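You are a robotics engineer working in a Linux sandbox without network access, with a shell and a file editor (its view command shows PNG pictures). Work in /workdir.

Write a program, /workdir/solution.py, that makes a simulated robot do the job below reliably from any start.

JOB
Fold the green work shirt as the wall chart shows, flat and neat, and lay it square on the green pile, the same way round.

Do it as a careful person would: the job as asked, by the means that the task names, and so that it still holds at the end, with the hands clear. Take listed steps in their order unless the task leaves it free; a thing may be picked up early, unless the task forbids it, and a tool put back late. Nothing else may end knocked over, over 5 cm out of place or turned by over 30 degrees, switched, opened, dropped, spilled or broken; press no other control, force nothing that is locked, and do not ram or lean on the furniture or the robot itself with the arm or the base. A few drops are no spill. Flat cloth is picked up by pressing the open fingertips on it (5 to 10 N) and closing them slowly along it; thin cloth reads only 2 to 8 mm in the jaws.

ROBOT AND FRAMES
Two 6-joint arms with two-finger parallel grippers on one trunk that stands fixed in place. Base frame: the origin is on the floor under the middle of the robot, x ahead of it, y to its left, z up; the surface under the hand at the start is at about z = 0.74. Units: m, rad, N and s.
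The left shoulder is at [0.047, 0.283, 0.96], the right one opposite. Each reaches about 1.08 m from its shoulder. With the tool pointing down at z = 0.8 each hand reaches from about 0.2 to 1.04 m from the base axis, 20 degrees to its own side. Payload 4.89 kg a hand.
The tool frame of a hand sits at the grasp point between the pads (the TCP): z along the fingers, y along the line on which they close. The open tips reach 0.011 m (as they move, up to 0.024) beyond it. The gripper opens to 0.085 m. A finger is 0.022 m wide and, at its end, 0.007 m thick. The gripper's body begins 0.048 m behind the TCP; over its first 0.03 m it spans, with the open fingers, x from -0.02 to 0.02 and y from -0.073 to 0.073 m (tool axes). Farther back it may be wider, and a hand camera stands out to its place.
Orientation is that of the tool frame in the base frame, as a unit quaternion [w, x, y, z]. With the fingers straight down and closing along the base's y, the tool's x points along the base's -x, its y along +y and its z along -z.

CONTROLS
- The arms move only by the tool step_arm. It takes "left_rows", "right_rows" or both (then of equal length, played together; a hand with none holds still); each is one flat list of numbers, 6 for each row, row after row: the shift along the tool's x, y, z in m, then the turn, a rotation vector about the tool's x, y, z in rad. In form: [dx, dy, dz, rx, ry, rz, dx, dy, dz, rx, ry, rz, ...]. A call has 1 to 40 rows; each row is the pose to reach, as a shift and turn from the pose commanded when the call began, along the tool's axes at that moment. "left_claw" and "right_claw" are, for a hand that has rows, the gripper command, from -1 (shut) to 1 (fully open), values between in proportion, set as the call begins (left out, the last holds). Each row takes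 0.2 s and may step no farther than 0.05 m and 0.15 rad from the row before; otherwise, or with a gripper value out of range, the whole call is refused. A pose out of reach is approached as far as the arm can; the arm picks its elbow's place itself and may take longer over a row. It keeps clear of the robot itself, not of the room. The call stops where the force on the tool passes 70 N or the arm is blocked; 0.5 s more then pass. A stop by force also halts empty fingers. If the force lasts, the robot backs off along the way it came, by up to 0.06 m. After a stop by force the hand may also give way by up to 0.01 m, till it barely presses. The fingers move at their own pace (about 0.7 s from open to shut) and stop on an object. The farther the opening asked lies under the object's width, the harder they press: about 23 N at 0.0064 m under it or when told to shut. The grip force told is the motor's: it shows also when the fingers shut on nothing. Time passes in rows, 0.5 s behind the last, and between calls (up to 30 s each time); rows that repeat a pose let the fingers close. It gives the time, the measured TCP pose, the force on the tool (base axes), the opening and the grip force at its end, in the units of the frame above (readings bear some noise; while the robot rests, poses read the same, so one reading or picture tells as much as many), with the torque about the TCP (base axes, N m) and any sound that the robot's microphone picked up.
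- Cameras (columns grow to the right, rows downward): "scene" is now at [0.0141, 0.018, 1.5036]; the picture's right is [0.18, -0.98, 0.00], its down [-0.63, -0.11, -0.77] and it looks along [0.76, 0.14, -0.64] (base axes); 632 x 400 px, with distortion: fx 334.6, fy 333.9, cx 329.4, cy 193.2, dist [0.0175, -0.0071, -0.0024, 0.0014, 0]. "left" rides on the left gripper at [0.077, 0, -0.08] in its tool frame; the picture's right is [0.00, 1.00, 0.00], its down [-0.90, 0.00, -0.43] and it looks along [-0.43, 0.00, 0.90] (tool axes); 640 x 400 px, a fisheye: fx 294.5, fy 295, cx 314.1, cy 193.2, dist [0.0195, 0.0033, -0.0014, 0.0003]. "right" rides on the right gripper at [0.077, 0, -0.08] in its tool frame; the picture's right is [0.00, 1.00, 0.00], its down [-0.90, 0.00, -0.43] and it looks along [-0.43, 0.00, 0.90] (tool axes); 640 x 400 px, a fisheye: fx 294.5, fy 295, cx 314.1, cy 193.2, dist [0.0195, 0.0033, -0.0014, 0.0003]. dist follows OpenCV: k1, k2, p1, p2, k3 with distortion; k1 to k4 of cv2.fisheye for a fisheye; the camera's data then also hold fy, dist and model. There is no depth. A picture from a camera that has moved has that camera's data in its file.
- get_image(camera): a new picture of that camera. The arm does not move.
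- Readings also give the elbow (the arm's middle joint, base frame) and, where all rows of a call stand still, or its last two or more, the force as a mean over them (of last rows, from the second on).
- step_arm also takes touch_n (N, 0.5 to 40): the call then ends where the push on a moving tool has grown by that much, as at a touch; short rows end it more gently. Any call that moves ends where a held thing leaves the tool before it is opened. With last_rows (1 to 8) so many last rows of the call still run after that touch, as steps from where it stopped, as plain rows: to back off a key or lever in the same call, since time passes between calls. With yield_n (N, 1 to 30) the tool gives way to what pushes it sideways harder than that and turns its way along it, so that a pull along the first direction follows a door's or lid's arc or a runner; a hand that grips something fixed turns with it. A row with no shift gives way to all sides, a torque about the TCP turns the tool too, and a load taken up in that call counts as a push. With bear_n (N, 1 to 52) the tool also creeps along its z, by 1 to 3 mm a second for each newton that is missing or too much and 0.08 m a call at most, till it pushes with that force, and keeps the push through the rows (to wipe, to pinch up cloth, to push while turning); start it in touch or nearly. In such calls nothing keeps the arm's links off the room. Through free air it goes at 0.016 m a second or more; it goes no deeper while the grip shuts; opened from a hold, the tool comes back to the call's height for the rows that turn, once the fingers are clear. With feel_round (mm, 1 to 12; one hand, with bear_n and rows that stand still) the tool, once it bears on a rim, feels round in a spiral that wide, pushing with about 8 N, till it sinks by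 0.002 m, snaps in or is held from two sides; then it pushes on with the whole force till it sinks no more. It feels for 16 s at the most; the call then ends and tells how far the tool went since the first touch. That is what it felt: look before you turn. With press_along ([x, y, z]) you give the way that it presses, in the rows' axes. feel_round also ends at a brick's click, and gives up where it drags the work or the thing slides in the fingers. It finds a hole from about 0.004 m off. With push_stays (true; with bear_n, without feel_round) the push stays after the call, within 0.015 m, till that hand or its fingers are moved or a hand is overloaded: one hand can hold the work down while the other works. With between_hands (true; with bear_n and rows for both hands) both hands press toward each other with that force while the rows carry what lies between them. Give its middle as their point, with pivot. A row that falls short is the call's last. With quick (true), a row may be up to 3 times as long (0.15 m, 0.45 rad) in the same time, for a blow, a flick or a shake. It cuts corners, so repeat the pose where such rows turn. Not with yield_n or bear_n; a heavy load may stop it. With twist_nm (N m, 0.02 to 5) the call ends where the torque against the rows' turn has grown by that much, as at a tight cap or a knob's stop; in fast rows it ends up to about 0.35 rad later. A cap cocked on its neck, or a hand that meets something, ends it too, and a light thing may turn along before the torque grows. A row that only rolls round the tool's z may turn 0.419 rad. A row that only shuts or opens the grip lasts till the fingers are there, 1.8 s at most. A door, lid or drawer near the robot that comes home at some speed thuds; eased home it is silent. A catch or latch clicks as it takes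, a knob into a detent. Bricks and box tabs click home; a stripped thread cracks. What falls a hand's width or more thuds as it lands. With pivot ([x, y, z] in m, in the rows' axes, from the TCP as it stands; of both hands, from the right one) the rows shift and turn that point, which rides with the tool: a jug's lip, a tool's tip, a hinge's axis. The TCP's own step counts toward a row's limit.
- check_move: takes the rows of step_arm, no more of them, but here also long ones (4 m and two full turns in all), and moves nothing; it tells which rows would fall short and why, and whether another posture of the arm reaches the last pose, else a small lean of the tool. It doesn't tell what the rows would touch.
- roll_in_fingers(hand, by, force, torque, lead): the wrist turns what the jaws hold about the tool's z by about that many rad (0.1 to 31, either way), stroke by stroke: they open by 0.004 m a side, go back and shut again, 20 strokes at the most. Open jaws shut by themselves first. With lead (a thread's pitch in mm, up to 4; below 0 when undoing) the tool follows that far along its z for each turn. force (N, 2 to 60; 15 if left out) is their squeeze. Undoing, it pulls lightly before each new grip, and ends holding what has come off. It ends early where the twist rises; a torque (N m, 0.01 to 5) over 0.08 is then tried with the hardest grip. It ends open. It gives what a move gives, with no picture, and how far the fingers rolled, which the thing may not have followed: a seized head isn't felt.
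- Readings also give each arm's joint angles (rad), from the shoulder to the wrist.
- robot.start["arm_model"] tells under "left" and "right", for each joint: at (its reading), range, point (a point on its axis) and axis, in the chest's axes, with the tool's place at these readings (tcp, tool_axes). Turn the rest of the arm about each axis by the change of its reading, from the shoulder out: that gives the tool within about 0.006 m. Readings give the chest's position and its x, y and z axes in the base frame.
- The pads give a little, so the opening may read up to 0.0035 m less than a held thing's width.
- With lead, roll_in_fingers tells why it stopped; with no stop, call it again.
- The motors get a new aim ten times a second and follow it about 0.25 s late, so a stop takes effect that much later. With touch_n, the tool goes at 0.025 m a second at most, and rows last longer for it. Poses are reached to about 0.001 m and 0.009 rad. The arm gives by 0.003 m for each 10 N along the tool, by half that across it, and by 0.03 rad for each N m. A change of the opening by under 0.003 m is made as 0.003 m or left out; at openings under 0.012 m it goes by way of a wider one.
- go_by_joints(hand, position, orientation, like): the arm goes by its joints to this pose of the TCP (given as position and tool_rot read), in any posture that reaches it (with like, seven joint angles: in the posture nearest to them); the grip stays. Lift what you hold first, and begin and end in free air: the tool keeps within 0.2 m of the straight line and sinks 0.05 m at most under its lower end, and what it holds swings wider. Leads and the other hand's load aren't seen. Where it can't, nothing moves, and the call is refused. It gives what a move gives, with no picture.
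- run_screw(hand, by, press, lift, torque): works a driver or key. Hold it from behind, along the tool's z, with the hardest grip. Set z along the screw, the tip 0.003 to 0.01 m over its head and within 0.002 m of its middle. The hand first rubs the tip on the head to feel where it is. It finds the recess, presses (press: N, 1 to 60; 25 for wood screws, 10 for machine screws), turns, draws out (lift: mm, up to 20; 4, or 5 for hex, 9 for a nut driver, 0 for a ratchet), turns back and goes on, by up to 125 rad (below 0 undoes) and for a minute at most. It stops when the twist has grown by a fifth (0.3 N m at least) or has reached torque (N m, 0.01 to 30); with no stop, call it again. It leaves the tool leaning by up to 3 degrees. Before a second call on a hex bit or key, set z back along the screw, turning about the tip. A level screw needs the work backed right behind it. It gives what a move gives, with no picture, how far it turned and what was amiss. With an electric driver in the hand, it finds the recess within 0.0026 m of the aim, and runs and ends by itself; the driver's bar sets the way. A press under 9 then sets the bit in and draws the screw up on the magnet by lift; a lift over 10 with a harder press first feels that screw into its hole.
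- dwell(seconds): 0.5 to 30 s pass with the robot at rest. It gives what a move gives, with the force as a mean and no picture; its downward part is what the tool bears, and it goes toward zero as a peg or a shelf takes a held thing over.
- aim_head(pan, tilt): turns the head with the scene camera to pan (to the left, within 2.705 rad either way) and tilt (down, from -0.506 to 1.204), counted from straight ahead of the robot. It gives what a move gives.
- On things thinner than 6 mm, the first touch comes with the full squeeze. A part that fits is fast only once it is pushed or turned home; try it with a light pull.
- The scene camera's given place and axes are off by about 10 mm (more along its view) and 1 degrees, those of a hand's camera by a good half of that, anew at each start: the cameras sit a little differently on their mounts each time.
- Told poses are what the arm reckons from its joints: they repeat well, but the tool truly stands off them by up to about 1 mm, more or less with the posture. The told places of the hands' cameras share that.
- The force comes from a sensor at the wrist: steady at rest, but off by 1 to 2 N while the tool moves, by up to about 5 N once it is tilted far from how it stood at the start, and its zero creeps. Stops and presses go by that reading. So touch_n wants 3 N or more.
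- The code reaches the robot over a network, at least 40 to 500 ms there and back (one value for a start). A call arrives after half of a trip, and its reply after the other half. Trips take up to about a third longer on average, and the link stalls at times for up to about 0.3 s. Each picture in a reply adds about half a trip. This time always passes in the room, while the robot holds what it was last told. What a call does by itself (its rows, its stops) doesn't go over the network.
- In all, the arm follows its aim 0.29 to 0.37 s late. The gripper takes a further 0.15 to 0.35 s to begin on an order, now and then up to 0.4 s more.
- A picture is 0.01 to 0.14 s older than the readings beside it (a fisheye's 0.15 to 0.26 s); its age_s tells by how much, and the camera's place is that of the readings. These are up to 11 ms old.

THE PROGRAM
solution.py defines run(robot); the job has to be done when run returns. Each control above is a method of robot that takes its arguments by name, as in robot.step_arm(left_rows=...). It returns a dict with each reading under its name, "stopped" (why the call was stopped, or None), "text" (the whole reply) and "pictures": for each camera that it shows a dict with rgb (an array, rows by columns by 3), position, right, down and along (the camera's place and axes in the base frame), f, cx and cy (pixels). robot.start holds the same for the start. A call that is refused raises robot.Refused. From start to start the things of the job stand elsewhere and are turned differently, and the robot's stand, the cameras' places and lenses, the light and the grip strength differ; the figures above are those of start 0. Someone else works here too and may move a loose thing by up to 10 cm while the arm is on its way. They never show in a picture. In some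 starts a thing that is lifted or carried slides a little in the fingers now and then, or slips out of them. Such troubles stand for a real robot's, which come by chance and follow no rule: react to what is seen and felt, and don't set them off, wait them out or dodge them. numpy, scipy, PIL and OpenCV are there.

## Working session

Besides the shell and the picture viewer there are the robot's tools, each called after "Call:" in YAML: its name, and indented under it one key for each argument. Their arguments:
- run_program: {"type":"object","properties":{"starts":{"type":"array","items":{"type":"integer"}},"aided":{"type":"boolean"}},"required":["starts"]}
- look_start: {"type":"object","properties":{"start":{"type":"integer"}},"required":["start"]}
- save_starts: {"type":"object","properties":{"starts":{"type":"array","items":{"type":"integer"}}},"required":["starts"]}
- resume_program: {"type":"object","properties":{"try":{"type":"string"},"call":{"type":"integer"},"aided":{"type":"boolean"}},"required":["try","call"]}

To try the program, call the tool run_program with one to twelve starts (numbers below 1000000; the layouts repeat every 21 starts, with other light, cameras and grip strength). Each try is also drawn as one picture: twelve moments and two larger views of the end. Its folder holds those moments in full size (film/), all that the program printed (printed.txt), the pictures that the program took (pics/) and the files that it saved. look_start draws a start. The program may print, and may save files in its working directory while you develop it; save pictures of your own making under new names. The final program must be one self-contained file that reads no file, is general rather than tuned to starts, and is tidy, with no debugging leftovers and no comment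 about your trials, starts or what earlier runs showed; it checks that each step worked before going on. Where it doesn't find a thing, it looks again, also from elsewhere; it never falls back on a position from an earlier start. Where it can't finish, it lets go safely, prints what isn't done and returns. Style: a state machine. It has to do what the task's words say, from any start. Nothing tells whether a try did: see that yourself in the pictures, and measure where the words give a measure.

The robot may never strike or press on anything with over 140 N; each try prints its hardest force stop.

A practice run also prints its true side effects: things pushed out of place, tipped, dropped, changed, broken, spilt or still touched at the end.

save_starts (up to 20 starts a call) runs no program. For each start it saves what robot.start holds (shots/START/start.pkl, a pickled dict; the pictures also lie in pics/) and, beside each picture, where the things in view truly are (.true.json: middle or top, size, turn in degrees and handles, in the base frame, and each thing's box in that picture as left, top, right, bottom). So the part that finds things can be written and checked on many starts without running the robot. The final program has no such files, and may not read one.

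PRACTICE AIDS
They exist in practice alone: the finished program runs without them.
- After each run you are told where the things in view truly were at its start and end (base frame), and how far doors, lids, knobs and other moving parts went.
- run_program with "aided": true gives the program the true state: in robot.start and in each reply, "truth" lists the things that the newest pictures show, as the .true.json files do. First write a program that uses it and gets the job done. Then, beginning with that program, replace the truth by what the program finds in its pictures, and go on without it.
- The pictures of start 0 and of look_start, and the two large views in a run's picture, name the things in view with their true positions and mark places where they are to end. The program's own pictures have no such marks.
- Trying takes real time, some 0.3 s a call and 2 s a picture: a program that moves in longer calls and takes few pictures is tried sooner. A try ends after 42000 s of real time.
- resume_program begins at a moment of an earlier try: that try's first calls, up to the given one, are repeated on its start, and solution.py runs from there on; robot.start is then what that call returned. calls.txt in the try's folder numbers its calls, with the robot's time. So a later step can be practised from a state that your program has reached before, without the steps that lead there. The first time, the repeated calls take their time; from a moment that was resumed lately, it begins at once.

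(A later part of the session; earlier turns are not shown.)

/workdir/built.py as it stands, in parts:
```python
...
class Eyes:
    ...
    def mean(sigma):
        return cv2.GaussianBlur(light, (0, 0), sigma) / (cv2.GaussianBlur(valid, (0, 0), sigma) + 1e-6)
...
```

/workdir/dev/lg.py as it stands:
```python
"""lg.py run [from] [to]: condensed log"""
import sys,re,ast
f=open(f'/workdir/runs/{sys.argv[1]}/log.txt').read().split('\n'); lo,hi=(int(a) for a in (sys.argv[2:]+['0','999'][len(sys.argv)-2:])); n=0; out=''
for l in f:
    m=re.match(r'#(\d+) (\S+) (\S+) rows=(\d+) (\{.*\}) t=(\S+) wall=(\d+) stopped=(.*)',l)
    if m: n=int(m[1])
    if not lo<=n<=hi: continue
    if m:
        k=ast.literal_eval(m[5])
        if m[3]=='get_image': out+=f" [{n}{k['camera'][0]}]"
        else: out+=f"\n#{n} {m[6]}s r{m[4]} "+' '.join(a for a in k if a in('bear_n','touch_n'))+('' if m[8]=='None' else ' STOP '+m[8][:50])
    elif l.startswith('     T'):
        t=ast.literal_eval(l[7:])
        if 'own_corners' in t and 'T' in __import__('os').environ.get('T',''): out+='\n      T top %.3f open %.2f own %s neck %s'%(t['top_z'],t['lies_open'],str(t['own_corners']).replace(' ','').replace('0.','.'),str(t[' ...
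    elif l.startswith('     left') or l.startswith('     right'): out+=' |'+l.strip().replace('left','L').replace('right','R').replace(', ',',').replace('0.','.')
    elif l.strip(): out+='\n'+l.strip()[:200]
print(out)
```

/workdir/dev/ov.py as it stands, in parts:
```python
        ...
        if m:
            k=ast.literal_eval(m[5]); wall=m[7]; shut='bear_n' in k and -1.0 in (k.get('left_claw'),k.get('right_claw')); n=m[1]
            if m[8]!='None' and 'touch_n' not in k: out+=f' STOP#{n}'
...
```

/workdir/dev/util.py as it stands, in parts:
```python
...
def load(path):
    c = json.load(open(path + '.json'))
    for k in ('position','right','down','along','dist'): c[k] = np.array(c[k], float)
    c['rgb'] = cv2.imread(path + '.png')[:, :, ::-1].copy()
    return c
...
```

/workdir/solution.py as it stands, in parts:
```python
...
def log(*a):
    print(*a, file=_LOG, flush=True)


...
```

```bash
cd /workdir/dev; python lg.py 017_start21 68 95 | cut -c1-230 | tail -50; ls ../runs/017_start21/pics | tail -22; python lg.py 017_start36 24 60 | cut -c1-250 | tail -40; ls ../runs/017_start36/pics | tail
```

```text
 [68s]
===== measure_packet 127.8
#69 133.4s r15  |L [.5352,.0907,1.1803] F [-.1,-.3,-.1] w .0456 |R [.607,-.3502,1.1816] F [-.6,.5,-.2] w .0456 [70l] [71r] [72s]
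===== make_room 133.4
pinch {'left': ([0.388, 0.07, 0.75], 0.21), 'right': ([0.59, 0.113, 0.75], -2.93)}
#73 136.9s r9  |L [.3882,.07,.7721] F [-.1,.0,1.6] w .0456 |R [.5935,.1137,.7711] F [-.1,.4,3.0] w .0456
#74 137.9s r1 bear_n |L [.3879,.0697,.7707] F [-.4,.2,3.0] w .0456 |R [.5936,.1138,.7704] F [-.7,.1,4.3] w .0456
#75 140.5s r1 bear_n |L [.3893,.0687,.7741] F [.3,-.8,1.6] w .0056 |R [.5934,.114,.7726] F [.3,.4,7.6] w .0065
#76 143.2s r9  |L [.385,.3569,.7805] F [.7,-.9,-.2] w .0048 |R [.5865,.3451,.7834] F [-.4,-.9,.7] w .006 [77s]
===== measure_packet 143.2
#78 148.2s r16  |L [.523,.3157,1.1791] F [-.2,-.4,.2] w .0449 |R [.6004,-.2383,1.18] F [-.3,.3,.1] w .0449 [79l] [80r] [81s]
===== fetch_pile 148.2
#82 149.9s r1  |L [.5502,.3492,1.1826] F [.1,-.4,.1] w .0449
#83 153.2s r12  |R [.6647,-.5849,.7626] F [-4.0,-.4,17.9] w .086
#84 156.6s r13  |R [.6825,-.3599,.7612] F [-.6,-2.0,.6] w .0852
#85 158.4s r5  |R [.6802,-.3894,.9227] F [-1.0,-.2,-.6] w .0848
===== measure_packet 158.4
#86 160.5s r6  |L [.4926,.3084,1.1832] F [.4,.0,.0] w .0449 |R [.594,-.1318,1.1831] F [-.7,-.6,.1] w .0449 [87l] [88r] [89s]
UNLIKE the packet is not in sight
082_scene.json
082_scene.png
084_left.json
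084_left.png
085_right.json
085_right.png
086_scene.json
086_scene.png
092_scene.json
092_scene.png
094_left.json
094_left.png
095_right.json
095_right.png
096_scene.json
096_scene.png
103_left.json
103_left.png
104_right.json
104_right.png
105_scene.json
105_scene.png
 [24s]
hanging 3 0 None
#25 49.0s r6  |L [.8862,.1642,1.4475] F [1.9,-.4,-1.2] w .0036 |R [.8873,-.2808,1.4487] F [1.0,1.4,.4] w .0028 [26s]
#27 53.7s r19  |L [.2998,.1566,.9035] F [.7,-1.2,.6] w .0036 |R [.2991,-.2776,.9032] F [1.1,.7,.4] w .0028 [28s]
===== take_shoulder 53.7
#29 57.9s r13  |R [.7277,-.0628,1.183] F [.5,-.1,.2] w .0452 [30r]
UNLIKE the shoulder does not lie open
===== take_tail 57.9
028_scene.json
028_scene.png
030_scene.json
030_scene.png
032_scene.json
032_scene.png
034_scene.json
034_scene.png
036_right.json
036_right.png
```

```bash
cd /workdir/dev; python - <<'EOF'
import cv2,numpy as np
A=[cv2.imread('/workdir/runs/017_start21/pics/'+n+'.png') for n in('084_left','086_scene','094_left','096_scene','103_left','104_right')]
A+=[cv2.imread('/workdir/runs/017_start36/pics/'+n+'.png') for n in('030_scene','034_scene','036_right')]
A=[cv2.resize(a,(640,400)) for a in A]
cv2.imwrite('/workdir/pics/a.png',np.vstack([np.hstack(A[i:i+3]) for i in(0,3,6)]))
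EOF
```

```text
(no output)
```

View /workdir/pics/a.png

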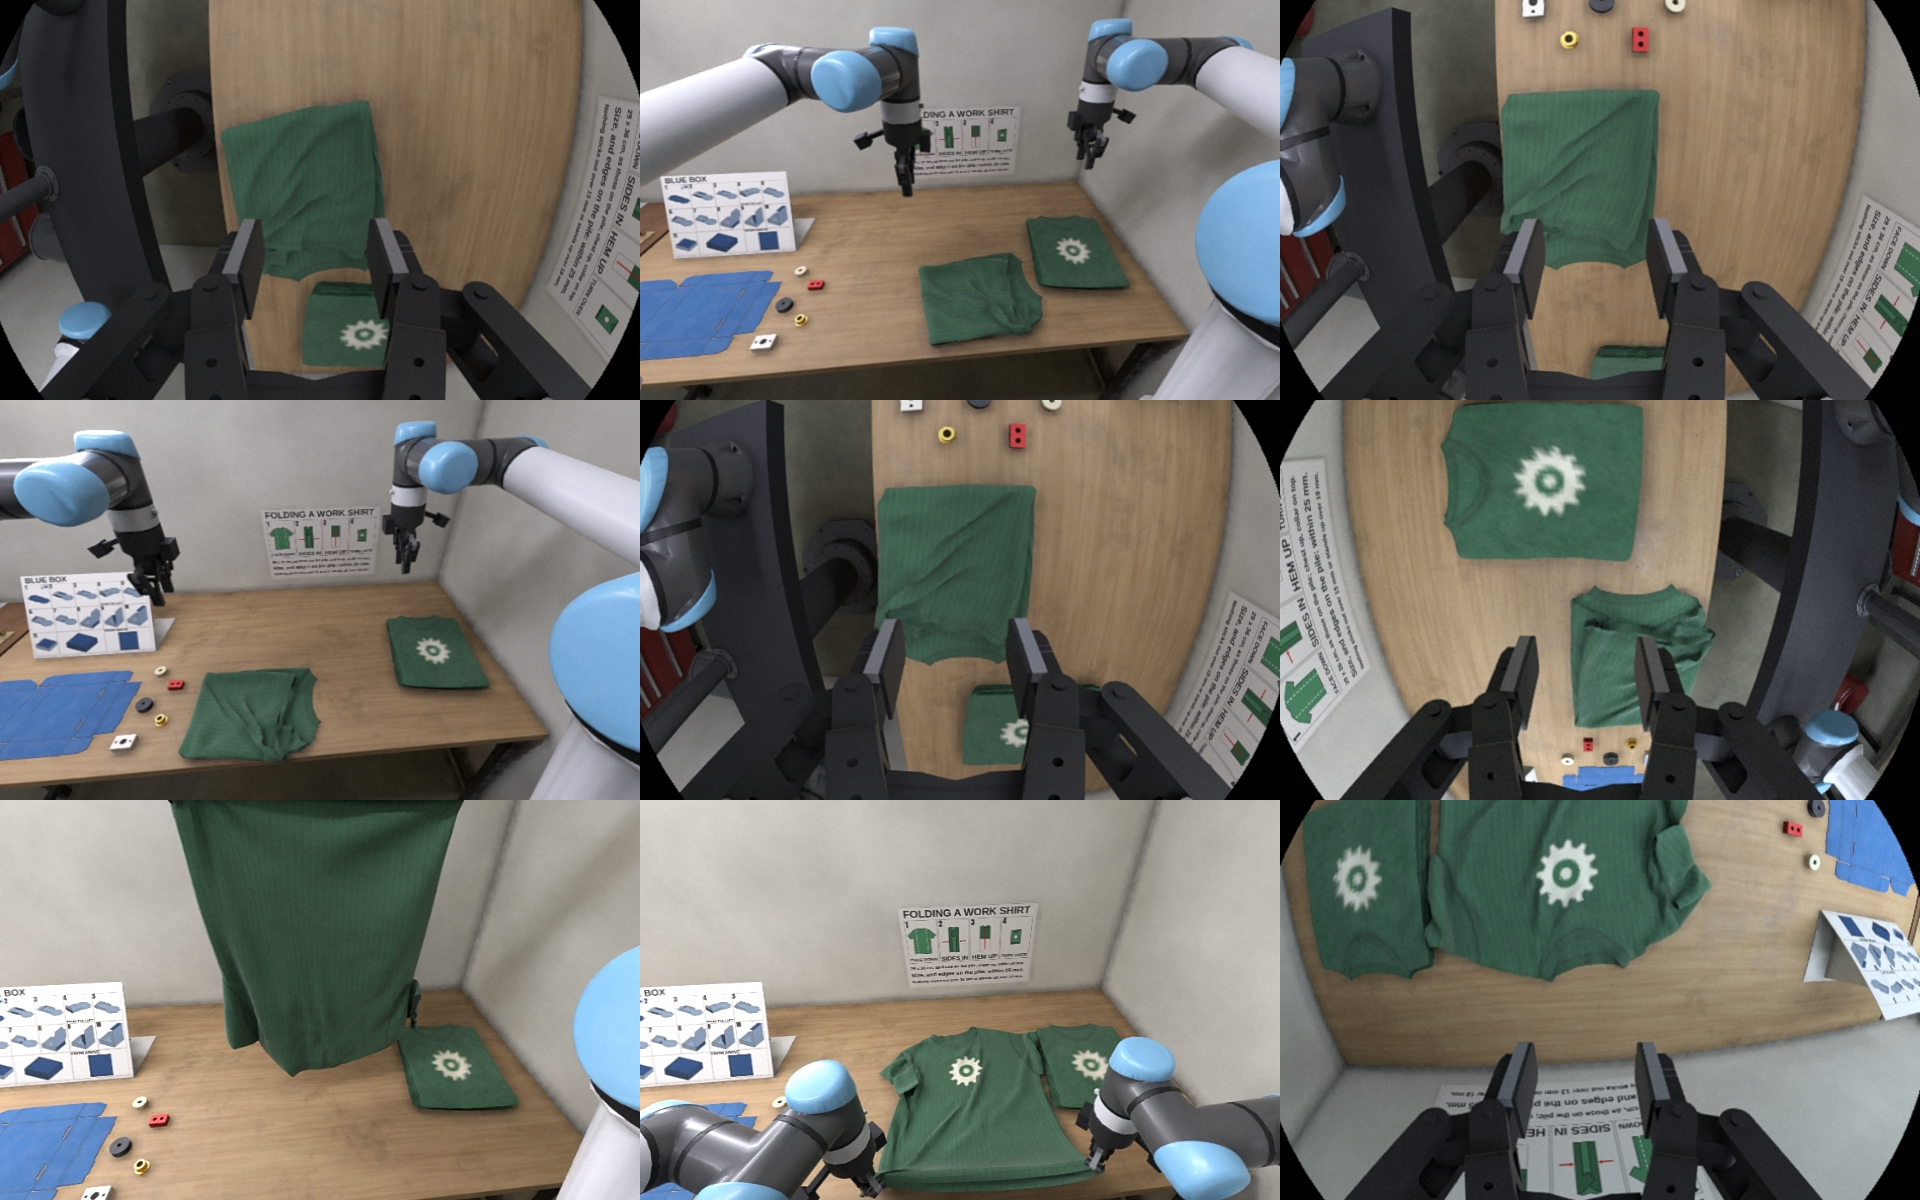

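```bash
cd /workdir/dev; python stage.py 017 fold_hem_up 21,22,23,26,28,30,31,32,34,35,39 "dict(cols=3,hx=.2,hy=.42,k=760)"
```

```text
21 [61, 62] own [[0.512, 0.389, 0.008], [0.609, 0.399, 0.022], [0.479, -0.128, 0.029], [0.584, -0.161, 0.006]] neck [0.552, -0.261, 0.753]
22 [64, 65] own [[0.562, 0.037, 0.015], [0.659, 0.043, 0.026], [0.539, -0.488, 0.026], [0.638, -0.514, 0.005]] neck [0.595, -0.614, 0.758]
23 [60, 61] own [[0.477, 0.043, 0.017], [0.583, 0.036, 0.019], [0.45, -0.483, 0.026], [0.554, -0.508, 0.008]] neck [0.499, -0.614, 0.749]
26 [61, 62] own [[0.488, 0.338, 0.008], [0.593, 0.344, 0.01], [0.458, -0.168, 0.029], [0.551, -0.215, 0.018]] neck [0.519, -0.307, 0.781]
28 [61, 62] own [[0.486, 0.436, 0.008], [0.57, 0.436, 0.014], [0.454, -0.079, 0.028], [0.543, -0.11, 0.008]] neck [0.51, -0.221, 0.742]
30 [62, 63] own [[0.568, -0.005, 0.004], [0.635, -0.04, 0.02], [0.57, -0.563, 0.032], [0.689, -0.549, 0.01]] neck [0.639, -0.662, 0.772]
31 [61, 62] own [[0.481, 0.337, 0.014], [0.59, 0.337, 0.013], [0.445, -0.185, 0.015], [0.544, -0.209, 0.005]] neck [0.5, -0.303, 0.787]
32 [63, 64] own [[0.57, 0.134, 0.008], [0.668, 0.138, 0.015], [0.543, -0.385, 0.028], [0.649, -0.413, 0.005]] neck [0.59, -0.503, 0.78]
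34 [61, 62] own [[0.474, 0.345, 0.011], [0.561, 0.347, 0.017], [0.441, -0.182, 0.023], [0.563, -0.201, 0.009]] neck [0.513, -0.318, 0.742]
35 [63, 64] own [[0.488, 0.286, 0.011], [0.571, 0.284, 0.016], [0.421, -0.228, 0.025], [0.532, -0.252, 0.017]] neck [0.49, -0.353, 0.781]
39 [60, 61] own [[0.506, 0.393, 0.018], [0.591, 0.394, 0.022], [0.472, -0.121, 0.033], [0.567, -0.159, 0.008]] neck [0.548, -0.252, 0.781]
```

View /workdir/pics/a.png

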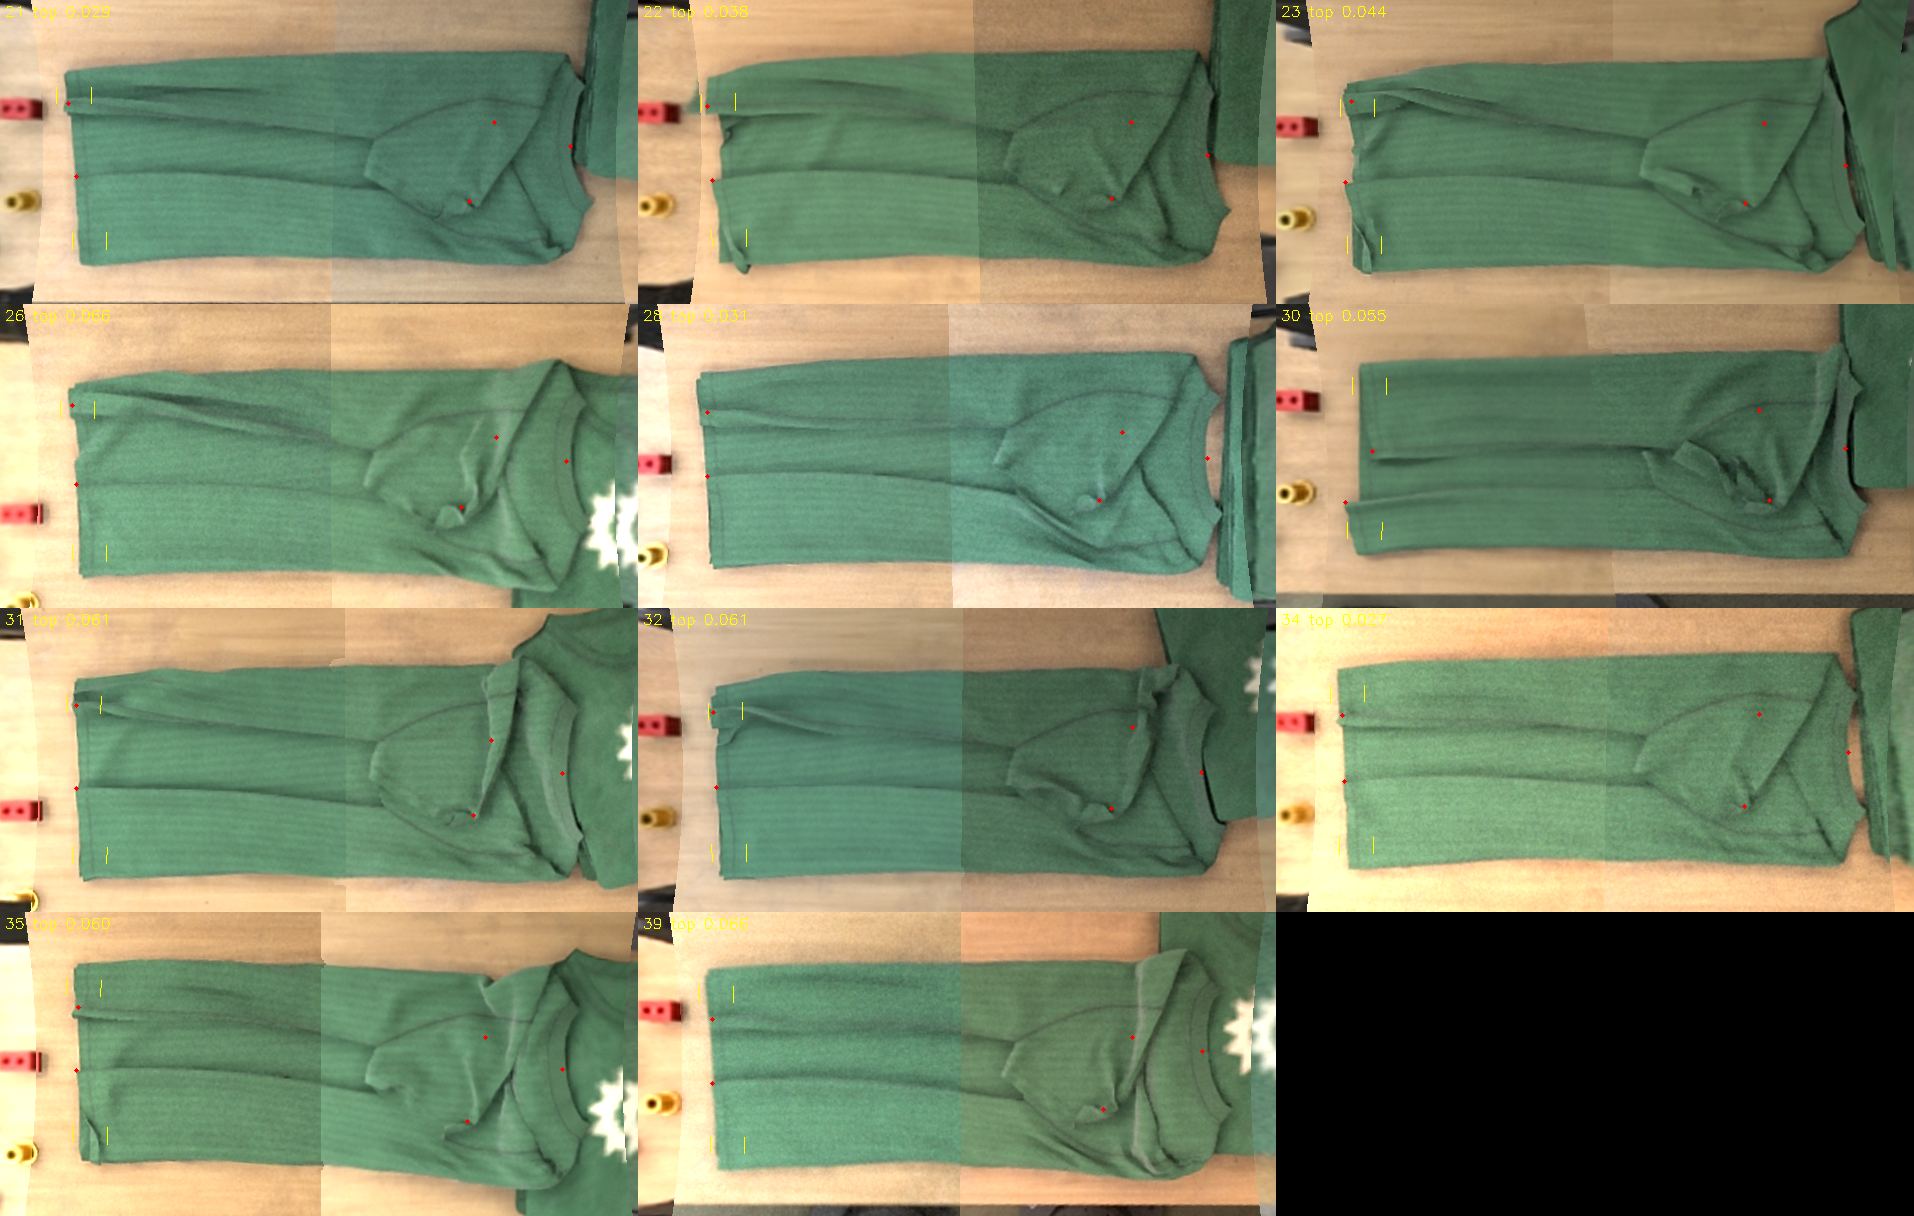

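```bash
cd /workdir/dev; for s in 22 23 30 32 34 35; do echo "== $s"; awk '/===== turn_over/{f=1} /===== smooth_chest/{f=0} f' ../runs/017_start$s/log.txt | grep -E "^     (left|right)|step_arm" | sed -e "s/'left_claw'/lc/;s/'right_claw'/rc/;s/turn_over step_arm//;s/wall=.*//" | cut -c1-100 | paste - - - | cut -c1-230; done; python lg.py 017_start30 100 140 | grep -v "^T\|scan" | cut -c1-200 | tail -22;  python lg.py 017_start32 100 140 | cut -c1-200 | tail -14
```

```text
== 22
#109  rows=9 {'quick': True, lc: 0.5922925044310638, rc: 0.5922925044310638} t=240.2 	     left [0.4443, -0.286, 0.7653] F [-0.8, 0.1, 0.2] w 0.068	     right [0.6693, -0.2746, 0.7662] F [-0.2, 0.1, 0.5] w 0.0684
#110  rows=1 {'bear_n': 6.5} t=241.5 	     left [0.4445, -0.286, 0.7631] F [-0.9, 0.7, -0.1] w 0.068	     right [0.6684, -0.2745, 0.7643] F [0.1, 0.7, 1.7] w 0.0684
#111  rows=1 {'bear_n': 6.5, lc: -1.0, rc: -1.0} t=244.9 	     left [0.4448, -0.2859, 0.7681] F [-0.3, 1.6, 5.8] w 0.0059	     right [0.6695, -0.2738, 0.7693] F [-1.6, 2.1, 7.4] w 0.0076
#114  rows=24 {'quick': True, lc: -1.0, rc: -1.0} t=252.4 	     left [0.2811, -0.3937, 1.1155] F [-0.7, -3.0, -1.3] w 0.0056	     right [0.2952, -0.6289, 1.1192] F [0.3, 2.3, -0.8] w 0.0068
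#118  rows=14 {'quick': True, lc: -1.0, rc: -1.0} t=258.8 	     left [0.6293, -0.3756, 0.8287] F [-2.1, -3.3, 0.7] w 0.0056	     right [0.6529, -0.616, 0.8278] F [-1.1, 2.7, 0.1] w 0.0068
== 23
#88  rows=9 {'quick': True, lc: 0.3176470588235294, rc: 0.3176470588235294} t=151.1 	     left [0.3854, -0.2851, 0.7659] F [-0.8, -0.3, 3.3] w 0.0569	     right [0.6207, -0.2667, 0.7653] F [-0.5, -2.1, 4.6] w 0.0566
#89  rows=1 {'bear_n': 6.5, lc: -1.0, rc: -1.0} t=156.8 	     left [0.3862, -0.2853, 0.769] F [-0.9, 0.7, 7.3] w 0.0059	     right [0.6223, -0.2671, 0.7706] F [0.9, -2.6, 6.1] w 0.0043
#92  rows=26 {'quick': True, lc: -1.0, rc: -1.0} t=163.0 	     left [0.2667, -0.4709, 1.1086] F [-1.0, -4.2, -2.8] w 0.0031	     right [0.3173, -0.7115, 1.1207] F [-0.7, 0.7, -0.6] w 0.0039
#96  rows=14 {lc: -1.0, rc: -1.0} t=167.1 	     left [0.5894, -0.3746, 0.8275] F [-0.7, -3.9, -2.4] w 0.0031	     right [0.6621, -0.6162, 0.8272] F [-2.5, -2.4, -0.2] w 0.0039
== 30
#99  rows=9 {'quick': True, lc: 0.3176470588235294, rc: 0.3176470588235294} t=182.8 	     left [0.5104, -0.3317, 0.7661] F [-0.6, -0.5, 1.6] w 0.0562	     right [0.7209, -0.3502, 0.7664] F [-0.1, 0.5, 1.6] w 0.0566
#100  rows=1 {'bear_n': 6.5} t=183.7 	     left [0.5099, -0.332, 0.7654] F [-0.4, -0.6, 3.4] w 0.0562	     right [0.721, -0.3501, 0.7652] F [-0.1, 0.3, 2.9] w 0.0566
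#101  rows=1 {'bear_n': 6.5, lc: -1.0, rc: -1.0} t=186.6 	     left [0.51, -0.3317, 0.7723] F [-0.3, 1.9, 7.7] w 0.007	     right [0.7218, -0.3502, 0.7707] F [-1.5, -0.1, 7.4] w 0.0035
#104  rows=24 {'quick': True, lc: -1.0, rc: -1.0} t=193.3 	     left [0.3021, -0.4704, 1.1119] F [0.6, -0.9, -1.8] w 0.0055	     right [0.3068, -0.694, 1.1218] F [0.0, 0.9, 0.3] w 0.0031
#108  rows=14 {lc: -1.0, rc: -1.0} t=197.1 	     left [0.6321, -0.4364, 0.8297] F [-0.2, -1.4, -0.2] w 0.0055	     right [0.6658, -0.6621, 0.8292] F [-1.0, 0.1, -0.8] w 0.0031
== 32
#92  rows=9 {'quick': True, lc: 0.6941018272769268, rc: 0.6941018272769268} t=174.5 	     left [0.4538, -0.1941, 0.765] F [0.2, -0.2, 0.5] w 0.0725	     right [0.6805, -0.1894, 0.7655] F [-0.2, 1.0, 0.1] w 0.072
#93  rows=1 {'bear_n': 6.5} t=175.5 	     left [0.4538, -0.1939, 0.7627] F [0.2, -0.4, 0.6] w 0.0725	     right [0.6807, -0.1896, 0.7636] F [-0.2, 0.8, 0.2] w 0.072
#94  rows=1 {'bear_n': 6.5, lc: -1.0, rc: -1.0} t=179.1 	     left [0.4541, -0.1941, 0.7707] F [0.6, 1.4, 6.2] w 0.006	     right [0.6809, -0.1903, 0.7702] F [-1.2, -0.6, 8.1] w 0.0064
#97  rows=24 {'quick': True, lc: -1.0, rc: -1.0} t=185.3 	     left [0.421, -0.3917, 1.1177] F [-0.6, 0.4, -0.4] w 0.0053	     right [0.4926, -0.6186, 1.1211] F [-0.4, 1.3, -0.7] w 0.0055
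#101  rows=14 {lc: -1.0, rc: -1.0} t=189.7 	     left [0.7463, -0.2772, 0.8321] F [-0.5, -0.3, 0.4] w 0.0053	     right [0.8286, -0.5012, 0.8333] F [-2.2, 2.6, -1.5] w 0.0055
== 34
#81  rows=9 {'quick': True, lc: 0.5641441906062419, rc: 0.5641441906062419} t=143.7 	     left [0.4137, -0.2133, 0.7669] F [0.5, -0.4, 1.4] w 0.0665	     right [0.6388, -0.2197, 0.7656] F [-0.5, 0.2, 0.5] w 0.0668
#82  rows=1 {'bear_n': 6.5} t=144.6 	     left [0.4134, -0.2132, 0.7656] F [0.3, -0.2, 2.3] w 0.0665	     right [0.6389, -0.2195, 0.7635] F [-0.8, 0.2, 1.2] w 0.0668
#83  rows=1 {'bear_n': 6.5, lc: -1.0, rc: -1.0} t=148.4 	     left [0.414, -0.2135, 0.7678] F [-0.2, 1.0, 7.0] w 0.004	     right [0.6398, -0.219, 0.7705] F [-2.5, 1.8, 8.0] w 0.008
#86  rows=24 {'quick': True, lc: -1.0, rc: -1.0} t=154.4 	     left [0.3159, -0.3757, 1.1163] F [-0.4, -1.4, -0.4] w 0.0035	     right [0.3462, -0.6153, 1.1198] F [-0.6, 1.7, -0.7] w 0.0075
#90  rows=14 {lc: -1.0, rc: -1.0} t=159.3 	     left [0.6607, -0.3353, 0.8295] F [-1.4, -1.6, 1.2] w 0.0035	     right [0.6994, -0.5685, 0.8271] F [-2.7, 2.0, 0.6] w 0.0075
== 35
#84  rows=9 {'quick': True, lc: 0.510285565741118, rc: 0.510285565741118} t=155.7 	     left [0.3986, -0.191, 0.7658] F [0.3, -0.2, 0.5] w 0.0645	     right [0.6209, -0.2012, 0.7663] F [0.4, 0.2, 1.2] w 0.0645
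#85  rows=1 {'bear_n': 6.5} t=156.7 	     left [0.3985, -0.1911, 0.764] F [0.3, 0.0, 1.4] w 0.0648	     right [0.6207, -0.2011, 0.7646] F [0.0, 0.4, 1.6] w 0.0645
#86  rows=1 {'bear_n': 6.5, lc: -1.0, rc: -1.0} t=160.3 	     left [0.3989, -0.1918, 0.7697] F [0.7, 2.0, 7.0] w 0.006	     right [0.6218, -0.2007, 0.77] F [-0.9, 2.4, 7.7] w 0.0072
#89  rows=26 {'quick': True, lc: -1.0, rc: -1.0} t=166.8 	     left [0.2303, -0.3212, 1.1205] F [0.6, -1.1, -1.2] w 0.0048	     right [0.2405, -0.5505, 1.1196] F [0.9, 2.0, 0.7] w 0.0069
#93  rows=14 {lc: -1.0, rc: -1.0} t=171.1 	     left [0.5833, -0.3197, 0.8333] F [-2.0, -1.5, 2.4] w 0.0048	     right [0.5889, -0.5542, 0.8311] F [0.3, 2.4, 2.2] w 0.0069
#117 206.3s r1 bear_n |L [.4194,-.4458,.8155] F [-.4,.4,12.2] w .0456 |R [.4418,-.6947,.8121] F [-.2,-.3,.8] w .0449
#118 207.8s r4  |L [.3955,-.4721,.8071] F [-1.9,-.2,8.5] w .046 |R [.4143,-.6686,.8162] F [.1,-1.0,-.1] w .0449
#119 208.7s r1 bear_n |L [.3963,-.4734,.8037] F [-.5,-.6,6.6] w .0468 |R [.4146,-.6685,.8132] F [.0,-.5,.6] w .0449
#120 210.1s r3  |L [.3887,-.4447,.8086] F [-1.8,-1.9,7.2] w .0456 |R [.4113,-.6962,.8155] F [.2,-.7,-.3] w .0449
#121 211.0s r1 bear_n |L [.3895,-.4456,.8068] F [-1.0,-1.1,6.4] w .046 |R [.4112,-.6959,.8127] F [.0,-.4,.3] w .0449
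===== check 211.0
#122 214.3s r13  |L [.4547,-.227,1.179] F [.2,-.1,-.3] w .0449 |R [.5279,-.5688,1.183] F [-.1,-1.0,-.4] w .0449 [123l] [124r] [125s]
#126 217.0s r8  |R [.4638,-.5534,1.0925] F [.0,-.2,.5] w .0846
#128 218.6s r3  |R [.5291,-.6067,1.093] F [-.2,-.2,.0] w .0846
#130 220.0s r3  |R [.5842,-.5421,1.0932] F [-.6,-.6,.2] w .0846
UNLIKE the shirt does not lie square on the pile
===== return_pile 220.0
#132 222.0s r6  |L [.5492,.3483,1.1826] F [-.1,.1,-.3] w .0449
#133 224.2s r7  |R [.5087,-.3838,.758] F [.4,-1.3,-.2] w .0846
#134 228.1s r16  |R [.5329,-.6465,.7636] F [-.7,9.8,14.4] w .0881
#135 229.5s r5  STOP stopped in row 3 (right hand): the held thing left |R [.5307,-.6251,.8341] F [.7,-1.1,-.5] w .0846
#136 232.2s r13  |R [.5466,-.6129,.8739] F [.4,-1.9,-2.5] w .0846
===== return_pile 232.2
#137 233.1s r1  |L [.5504,.3483,1.1829] F [.0,.3,-.2] w .0449
#138 237.3s r17  |R [.3275,-.8344,.76] F [.1,-.4,1.4] w .0846
#139 240.6s r13  |R [.565,-.8129,.7656] F [-11.1,-1.4,18.5] w .0881
#140 241.8s r5  STOP stopped in row 3 (right hand): the held thing left |R [.5437,-.8141,.8332] F [.6,-.4,.7] w .0846
#115 207.5s r11  |L [.5995,-.1117,1.1834] F [.1,.3,-.1] w .0453 |R [.6737,-.4361,1.1821] F [-.2,.6,-.1] w .0449 [116l] [117r] [118s]
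#119 210.7s r8  |R [.6097,-.4365,1.0933] F [-.6,.4,-.1] w .0849
scan [120r]
#121 212.4s r3  |R [.6854,-.474,1.0929] F [.0,.3,-.9] w .0849
scan [122r]
#123 214.2s r3  |R [.7229,-.3976,1.093] F [.0,.0,-.3] w .0849
scan [124r]
===== return_pile 214.2
#125 216.5s r6  |L [.5504,.3481,1.1822] F [.0,-.6,.0] w .0453
#126 218.7s r7  |R [.6137,-.2611,.7584] F [-.5,.3,.7] w .0849
#127 221.5s r10  |R [.6774,-.447,.7616] F [-2.1,6.7,1.0] w .0867
#128 222.8s r5  STOP stopped in row 3 (right hand): the held thing left |R [.6699,-.4264,.823] F [.1,-.3,.6] w .0849
#129 225.6s r13  |R [.6778,-.4087,.875] F [-1.4,2.7,-1.0] w .0849
===== return_pile 225.6
```

```bash
cd /workdir/dev; python endkin.py "range(21)"; for s in 22 23 30 32 34 35; do echo "== $s"; grep "=====" ../runs/017_start$s/log.txt | awk '{printf "%s:%d ",$2,$3}' | sed 's/.*fold_hem_up/hem/'; echo; grep "folded green" ../runs/017_start$s/log.txt | sed -n '1p;$p' | cut -c1-200; done
```

```text
0 drag0.06 room0.21 fetch[0.02 0.22] gap0.05 rows 200 | fetch:clear=-0.006
1 drag0.07 room0.23 fetch[-0.2   0.27] fetch[-0.24  0.02] gap0.02 rows 319 |
2 drag0.10 room0.20 fetch[-0.05  0.22] gap0.04 rows 214 | turn:clear=-0.010 pat:clear=-0.019 check:clear=-0.014
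3 drag0.13 room0.11 fetch[0.02 0.12] gap0.05 rows 198 | room:near=0.186
4 drag0.09 gap0.06 rows 93 |
5 drag0.13 gap0.06 rows 95 |
6 drag0.09 room0.21 fetch[-0.02  0.24] fetch[-0.06  0.01] gap0.03 rows 269 | back:near=0.187
7 drag0.03 gap0.06 rows 93 |
8 drag0.08 room0.10 fetch[0.01 0.11] gap0.05 rows 198 |
9 drag0.09 room0.21 fetch[-0.25  0.24] fetch[-0.23 -0.01] gap0.05 rows 309 |
10 drag0.13 gap0.04 rows 97 | pat:clear=-0.002
11 drag0.13 room0.15 fetch[-0.17  0.14] fetch[-0.12 -0.02] gap0.05 rows 267 |
12 drag0.09 room0.21 fetch[-0.06  0.23] fetch[-0.06  0.  ] gap0.03 rows 274 | back:near=0.188
13 drag0.06 gap0.06 rows 93 |
14 drag0.13 gap0.06 rows 95 |
15 drag0.08 room0.20 fetch[0.01 0.21] gap0.05 rows 211 |
16 drag0.07 room0.11 fetch[-0.02  0.12] gap0.05 rows 197 | fetch:clear=-0.004
17 drag0.06 gap0.06 rows 99 | turn:clear=-0.002 pat:clear=-0.007
18 drag0.13 gap0.05 rows 93 |
19 drag0.09 room0.15 fetch[-0.03  0.16] gap0.05 rows 200 |
20 drag0.07 room0.10 fetch[-0.01  0.11] gap0.05 rows 200 |
== 22
hem:139 measure_packet:157 make_room:162 measure_packet:175 make_room:181 measure_packet:192 fetch_pile:197 measure_packet:213 fetch_pile:217 measure_packet:231 turn_over:234 smooth_chest:258 check:280 return_pile:294 return_pile:312 
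     T {'name': 'folded green shirt', 'centre': [0.754, -0.762, 0.769], 'size': [0.286, 0.372, 0.02], 'yaw': -93.0, 'tilt': 0, 'foot_top_z': [0.76, 0.779]}
     T {'name': 'folded green shirt', 'centre': [0.546, -0.74, 0.749], 'size': [0.286, 0.372, 0.02], 'yaw': -89.0, 'tilt': 0, 'foot_top_z': [0.736, 0.762]}
== 23
hem:102 measure_packet:115 make_room:120 measure_packet:129 fetch_pile:134 measure_packet:144 turn_over:148 smooth_chest:167 check:181 return_pile:190 return_pile:202 
     T {'name': 'folded green shirt', 'centre': [0.565, -0.752, 0.769], 'size': [0.286, 0.372, 0.02], 'yaw': -77.0, 'tilt': 0, 'foot_top_z': [0.76, 0.779]}
     T {'name': 'folded green shirt', 'centre': [0.592, -0.747, 0.749], 'size': [0.286, 0.372, 0.02], 'yaw': -71.0, 'tilt': 0, 'foot_top_z': [0.736, 0.762]}
== 30
hem:114 measure_packet:129 make_room:134 measure_packet:143 fetch_pile:148 measure_packet:161 fetch_pile:164 measure_packet:176 turn_over:178 smooth_chest:197 check:211 return_pile:220 return_pile:232 return_pile:245 
     T {'name': 'folded green shirt', 'centre': [0.771, -0.797, 0.769], 'size': [0.286, 0.372, 0.02], 'yaw': -87.0, 'tilt': 0, 'foot_top_z': [0.76, 0.779]}
     T {'name': 'folded green shirt', 'centre': [0.746, -0.761, 0.749], 'size': [0.286, 0.372, 0.02], 'yaw': -84.0, 'tilt': 0, 'foot_top_z': [0.736, 0.762]}
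== 32
hem:120 measure_packet:139 make_room:144 measure_packet:152 fetch_pile:157 measure_packet:168 turn_over:171 smooth_chest:189 check:204 return_pile:214 return_pile:225 
     T {'name': 'folded green shirt', 'centre': [0.731, -0.606, 0.769], 'size': [0.286, 0.372, 0.02], 'yaw': -76.0, 'tilt': 0, 'foot_top_z': [0.76, 0.779]}
     T {'name': 'folded green shirt', 'centre': [0.688, -0.439, 0.749], 'size': [0.286, 0.372, 0.02], 'yaw': -74.0, 'tilt': 0, 'foot_top_z': [0.736, 0.762]}
== 34
hem:110 measure_packet:123 make_room:128 measure_packet:135 turn_over:140 smooth_chest:159 check:174 return_pile:184 
     T {'name': 'folded green shirt', 'centre': [0.559, -0.473, 0.769], 'size': [0.286, 0.372, 0.02], 'yaw': -83.0, 'tilt': 0, 'foot_top_z': [0.76, 0.779]}
     T {'name': 'folded green shirt', 'centre': [0.573, -0.459, 0.749], 'size': [0.286, 0.372, 0.02], 'yaw': -85.0, 'tilt': 0, 'foot_top_z': [0.736, 0.762]}
== 35
hem:118 measure_packet:134 make_room:138 measure_packet:147 turn_over:152 smooth_chest:171 check:187 return_pile:198 
     T {'name': 'folded green shirt', 'centre': [0.462, -0.44, 0.769], 'size': [0.286, 0.372, 0.02], 'yaw': -91.0, 'tilt': 0, 'foot_top_z': [0.76, 0.779]}
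     T {'name': 'folded green shirt', 'centre': [0.479, -0.438, 0.749], 'size': [0.286, 0.372, 0.02], 'yaw': -94.0, 'tilt': 0, 'foot_top_z': [0.736, 0.762]}
```

```bash
cd /workdir/dev; cat hm.py | head -60; python hm.py 017_start22,017_start35 "dict(cols=2,z=1.4)"
```

```text
"""hm.py run,run : height map over the pile's top (true z .779) from the scan views."""
from fin import *
from scipy.ndimage import median_filter
def scans(run):
    L=open(f'/workdir/runs/{run}/log.txt').read().split('\n')
    ns=[int(L[i+1].split()[0][1:]) for i,l in enumerate(L[:-1]) if l.strip()=='scan' and L[i+1].startswith('#')]
    return [ns[i:i+3] for i in range(0,len(ns)-2,3)]
def heights(R,ns,k=600,hx=.23,hy=.19):
    box=R.room.pile; px,py=int(2*hy*k),int(2*hx*k); b,a=np.meshgrid((px/2-np.arange(px))/k,(np.arange(py)-py/2)/k,indexing='ij')
    g=(box.middle+a[...,None]*box.along+b[...,None]*box.across).astype('f4'); V=[R.view(n) for n in ns]
    G=[np.log(v.picture['rgb'].astype('f4').mean(2)+5) for v in V]; hs=np.arange(-.004,.125,.0015); S=[]
    B=lambda x,s:cv2.GaussianBlur(x,(0,0),s)
    for h in hs:
        I=[v.sample(q,g,h) for v,q in zip(V,G)]; I=[B(i,.7)-B(i,3) for i in I]; I=[i/np.sqrt(B(i*i,2.5)+2e-5) for i in I]
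        S.append(B(I[0]*I[1]+I[1]*I[2]+I[0]*I[2],4.5)/3)
    S=np.array(S); best=S.argmax(0); H=median_filter(hs[best],7); conf=S.max(0)
    col=np.zeros((px,py,3),'u1'); v=V[1]; u,w=v.pixels(np.dstack([g,(TABLE+H).astype('f4')]))
    col=np.clip(cv2.remap(v.picture['rgb'],u,w,cv2.INTER_CUBIC)*(185/np.exp(v.wood[2])),0,255).astype('u1')[...,::-1]
    return a,b,H-.039,conf,np.ascontiguousarray(col)
if __name__=='__main__':
    o=dict(cols=4,z=1.6); o.update(eval(sys.argv[2]) if len(sys.argv)>2 else {}); ims=[]
    for run in sys.argv[1].split(','):
        if not scans(run): continue
        R=Light(run)
        for ns in scans(run):
            a,b,H,conf,col=heights(R,ns); m=(abs(a+.01)<.14)&(abs(b)<.12)&(conf>.25)
            print(run,ns,'top',round(R.T[ns[0]]['top_z']-.779,3),'mean z',round(R.T[ns[0]]['centre'][2]-.779,3),'pct 5/50/95/99',np.percentile(H[m],[5,50,95,99]).round(3),'conf',round(float(np.median(conf)),2))
            c=cv2.applyColorMap(np.clip(H/.06*255,0,255).astype('u1'),cv2.COLORMAP_JET); c[conf<.2]=128; c[H<-.02]=0
            for im in(col,c):
                im=cv2.resize(im,None,fx=o['z'],fy=o['z'],interpolation=cv2.INTER_CUBIC); k=600*o['z']; p=lambda x,y:(int(im.shape[1]/2+x*k),int(im.shape[0]/2-y*k))
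                for x in(-1,1):
                    for y in(-1,1): cv2.line(im,p(x*.18,y*.143),p(x*.15,y*.143),(255,255,255),1); cv2.line(im,p(x*.18,y*.143),p(x*.18,y*.113),(255,255,255),1)
                cv2.putText(im,run,(4,14),0,.5,(0,255,255),1); ims.append(im)
    sheet(ims,o['cols'])
017_start22 [137, 139, 141] top 0.034 mean z 0.013 pct 5/50/95/99 [0.01  0.023 0.032 0.041] conf 0.4
017_start35 [112, 114, 116] top 0.039 mean z 0.012 pct 5/50/95/99 [0.016 0.024 0.035 0.036] conf 0.57
```

View /workdir/pics/a.png

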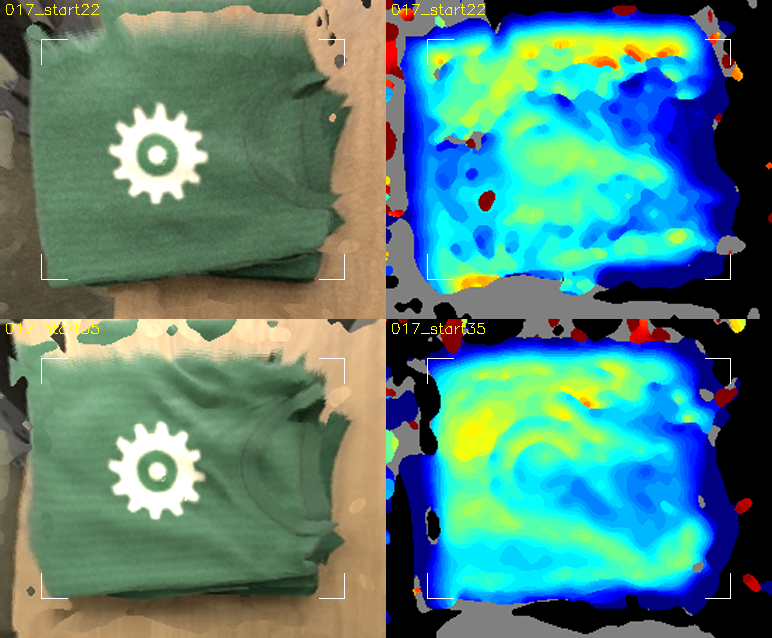

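```bash
cd /workdir/dev; cat > fl.py <<'EOF'
"""fl.py prefix...: the shirt's true corners and neck in the frame of the pile's top shirt, at the check"""
import sys,re,glob,numpy as np
for run in sys.argv[1:]:
  for d in sorted(glob.glob(f'/workdir/runs/{run}*')):
    T=P=None; on=False; first=None
    try: lines=open(d+'/log.txt').read().split('\n')
    except OSError: continue
    for l in lines:
        if l.startswith('====='):
            if on: break
            on=l.split()[1]=='check'
        s=l.strip()
        if s.startswith("T {'name': 'green work"): T=eval(s[2:])
        if s.startswith("T {'name': 'folded green"):
            q=eval(s[2:])
            if q['centre'][2]>.76: P=q
    if not on or not P: continue
    a=np.radians(P['yaw']+90); A=np.array([[np.cos(a),np.sin(a)],[-np.sin(a),np.cos(a)]]); c=np.array(P['centre'][:2])
    C=(np.array(T['corners'])[:,:2]-c)@A.T; C=C[np.lexsort((C[:,1],C[:,0]>0))]; N=(np.array(T['neck'][:2])-c)@A.T; O=(np.array(T['own_corners'])[:,:2]-c)@A.T
    print(d.split('/')[-1],'top %.3f'%(T['top_z']-.779),'corners',C.round(3).tolist(),'neck',N.round(3),'hem',O[:2,0].round(3),'fold-neck %.3f'%(N[0]-C[:2,0].mean()))
EOF
python fl.py 009 01 | cut -c1-220; python - <<'EOF'
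import json
for t in json.load(open('/workdir/shots/0/pics/000_scene.true.json')): 
    if 'green' in t['name']: print(t)
EOF
```

```text
010_start17 top 0.048 corners [[-0.062, -0.136], [-0.213, 0.181], [0.105, -0.142], [0.089, 0.269]] neck [0.116 0.002] hem [-0.033  0.087] fold-neck 0.253
011_start17 top 0.049 corners [[-0.082, -0.117], [-0.076, 0.389], [0.115, -0.138], [0.152, 0.208]] neck [ 0.132 -0.007] hem [-0.015  0.113] fold-neck 0.211
012_start17 top 0.053 corners [[-0.162, -0.133], [-0.167, 0.151], [0.137, -0.153], [0.134, 0.163]] neck [ 0.128 -0.001] hem [0.132 0.12 ] fold-neck 0.292
013_start17 top 0.058 corners [[-0.145, -0.15], [-0.178, 0.119], [0.127, -0.151], [0.132, 0.146]] neck [0.119 0.004] hem [0.132 0.11 ] fold-neck 0.280
014_start17 top 0.046 corners [[-0.156, -0.123], [-0.138, 0.145], [0.151, -0.135], [0.15, 0.162]] neck [0.147 0.008] hem [0.154 0.133] fold-neck 0.294
015_start17 top 0.048 corners [[-0.197, -0.121], [-0.175, 0.147], [0.11, -0.148], [0.11, 0.163]] neck [0.123 0.009] hem [0.122 0.086] fold-neck 0.309
016_start17 top 0.036 corners [[-0.19, -0.143], [-0.193, 0.13], [0.118, -0.162], [0.124, 0.158]] neck [ 0.112 -0.006] hem [0.125 0.115] fold-neck 0.304
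017_start22 top 0.034 corners [[-0.167, -0.156], [-0.196, 0.129], [0.151, -0.101], [0.122, 0.152]] neck [0.149 0.027] hem [0.129 0.135] fold-neck 0.330
017_start23 top 0.045 corners [[-0.185, -0.134], [-0.181, 0.189], [0.12, -0.149], [0.118, 0.137]] neck [0.149 0.021] hem [-0.06   0.097] fold-neck 0.332
017_start30 top 0.057 corners [[-0.147, -0.096], [-0.161, 0.155], [0.14, -0.131], [0.15, 0.149]] neck [ 0.148 -0.001] hem [ 0.158 -0.148] fold-neck 0.302
017_start32 top 0.068 corners [[-0.168, -0.148], [-0.17, 0.083], [0.161, -0.112], [0.14, 0.15]] neck [0.165 0.007] hem [-0.091  0.13 ] fold-neck 0.334
017_start34 top 0.041 corners [[-0.169, -0.166], [-0.19, 0.098], [0.143, -0.139], [0.123, 0.134]] neck [ 0.147 -0.004] hem [-0.007  0.126] fold-neck 0.327
017_start35 top 0.039 corners [[-0.169, -0.144], [-0.19, 0.123], [0.145, -0.125], [0.128, 0.147]] neck [0.148 0.015] hem [0.133 0.138] fold-neck 0.327Traceback (most recent call last):
  File "<stdin>", line 3, in <module>
TypeError: string indices must be integers, not 'str'
```

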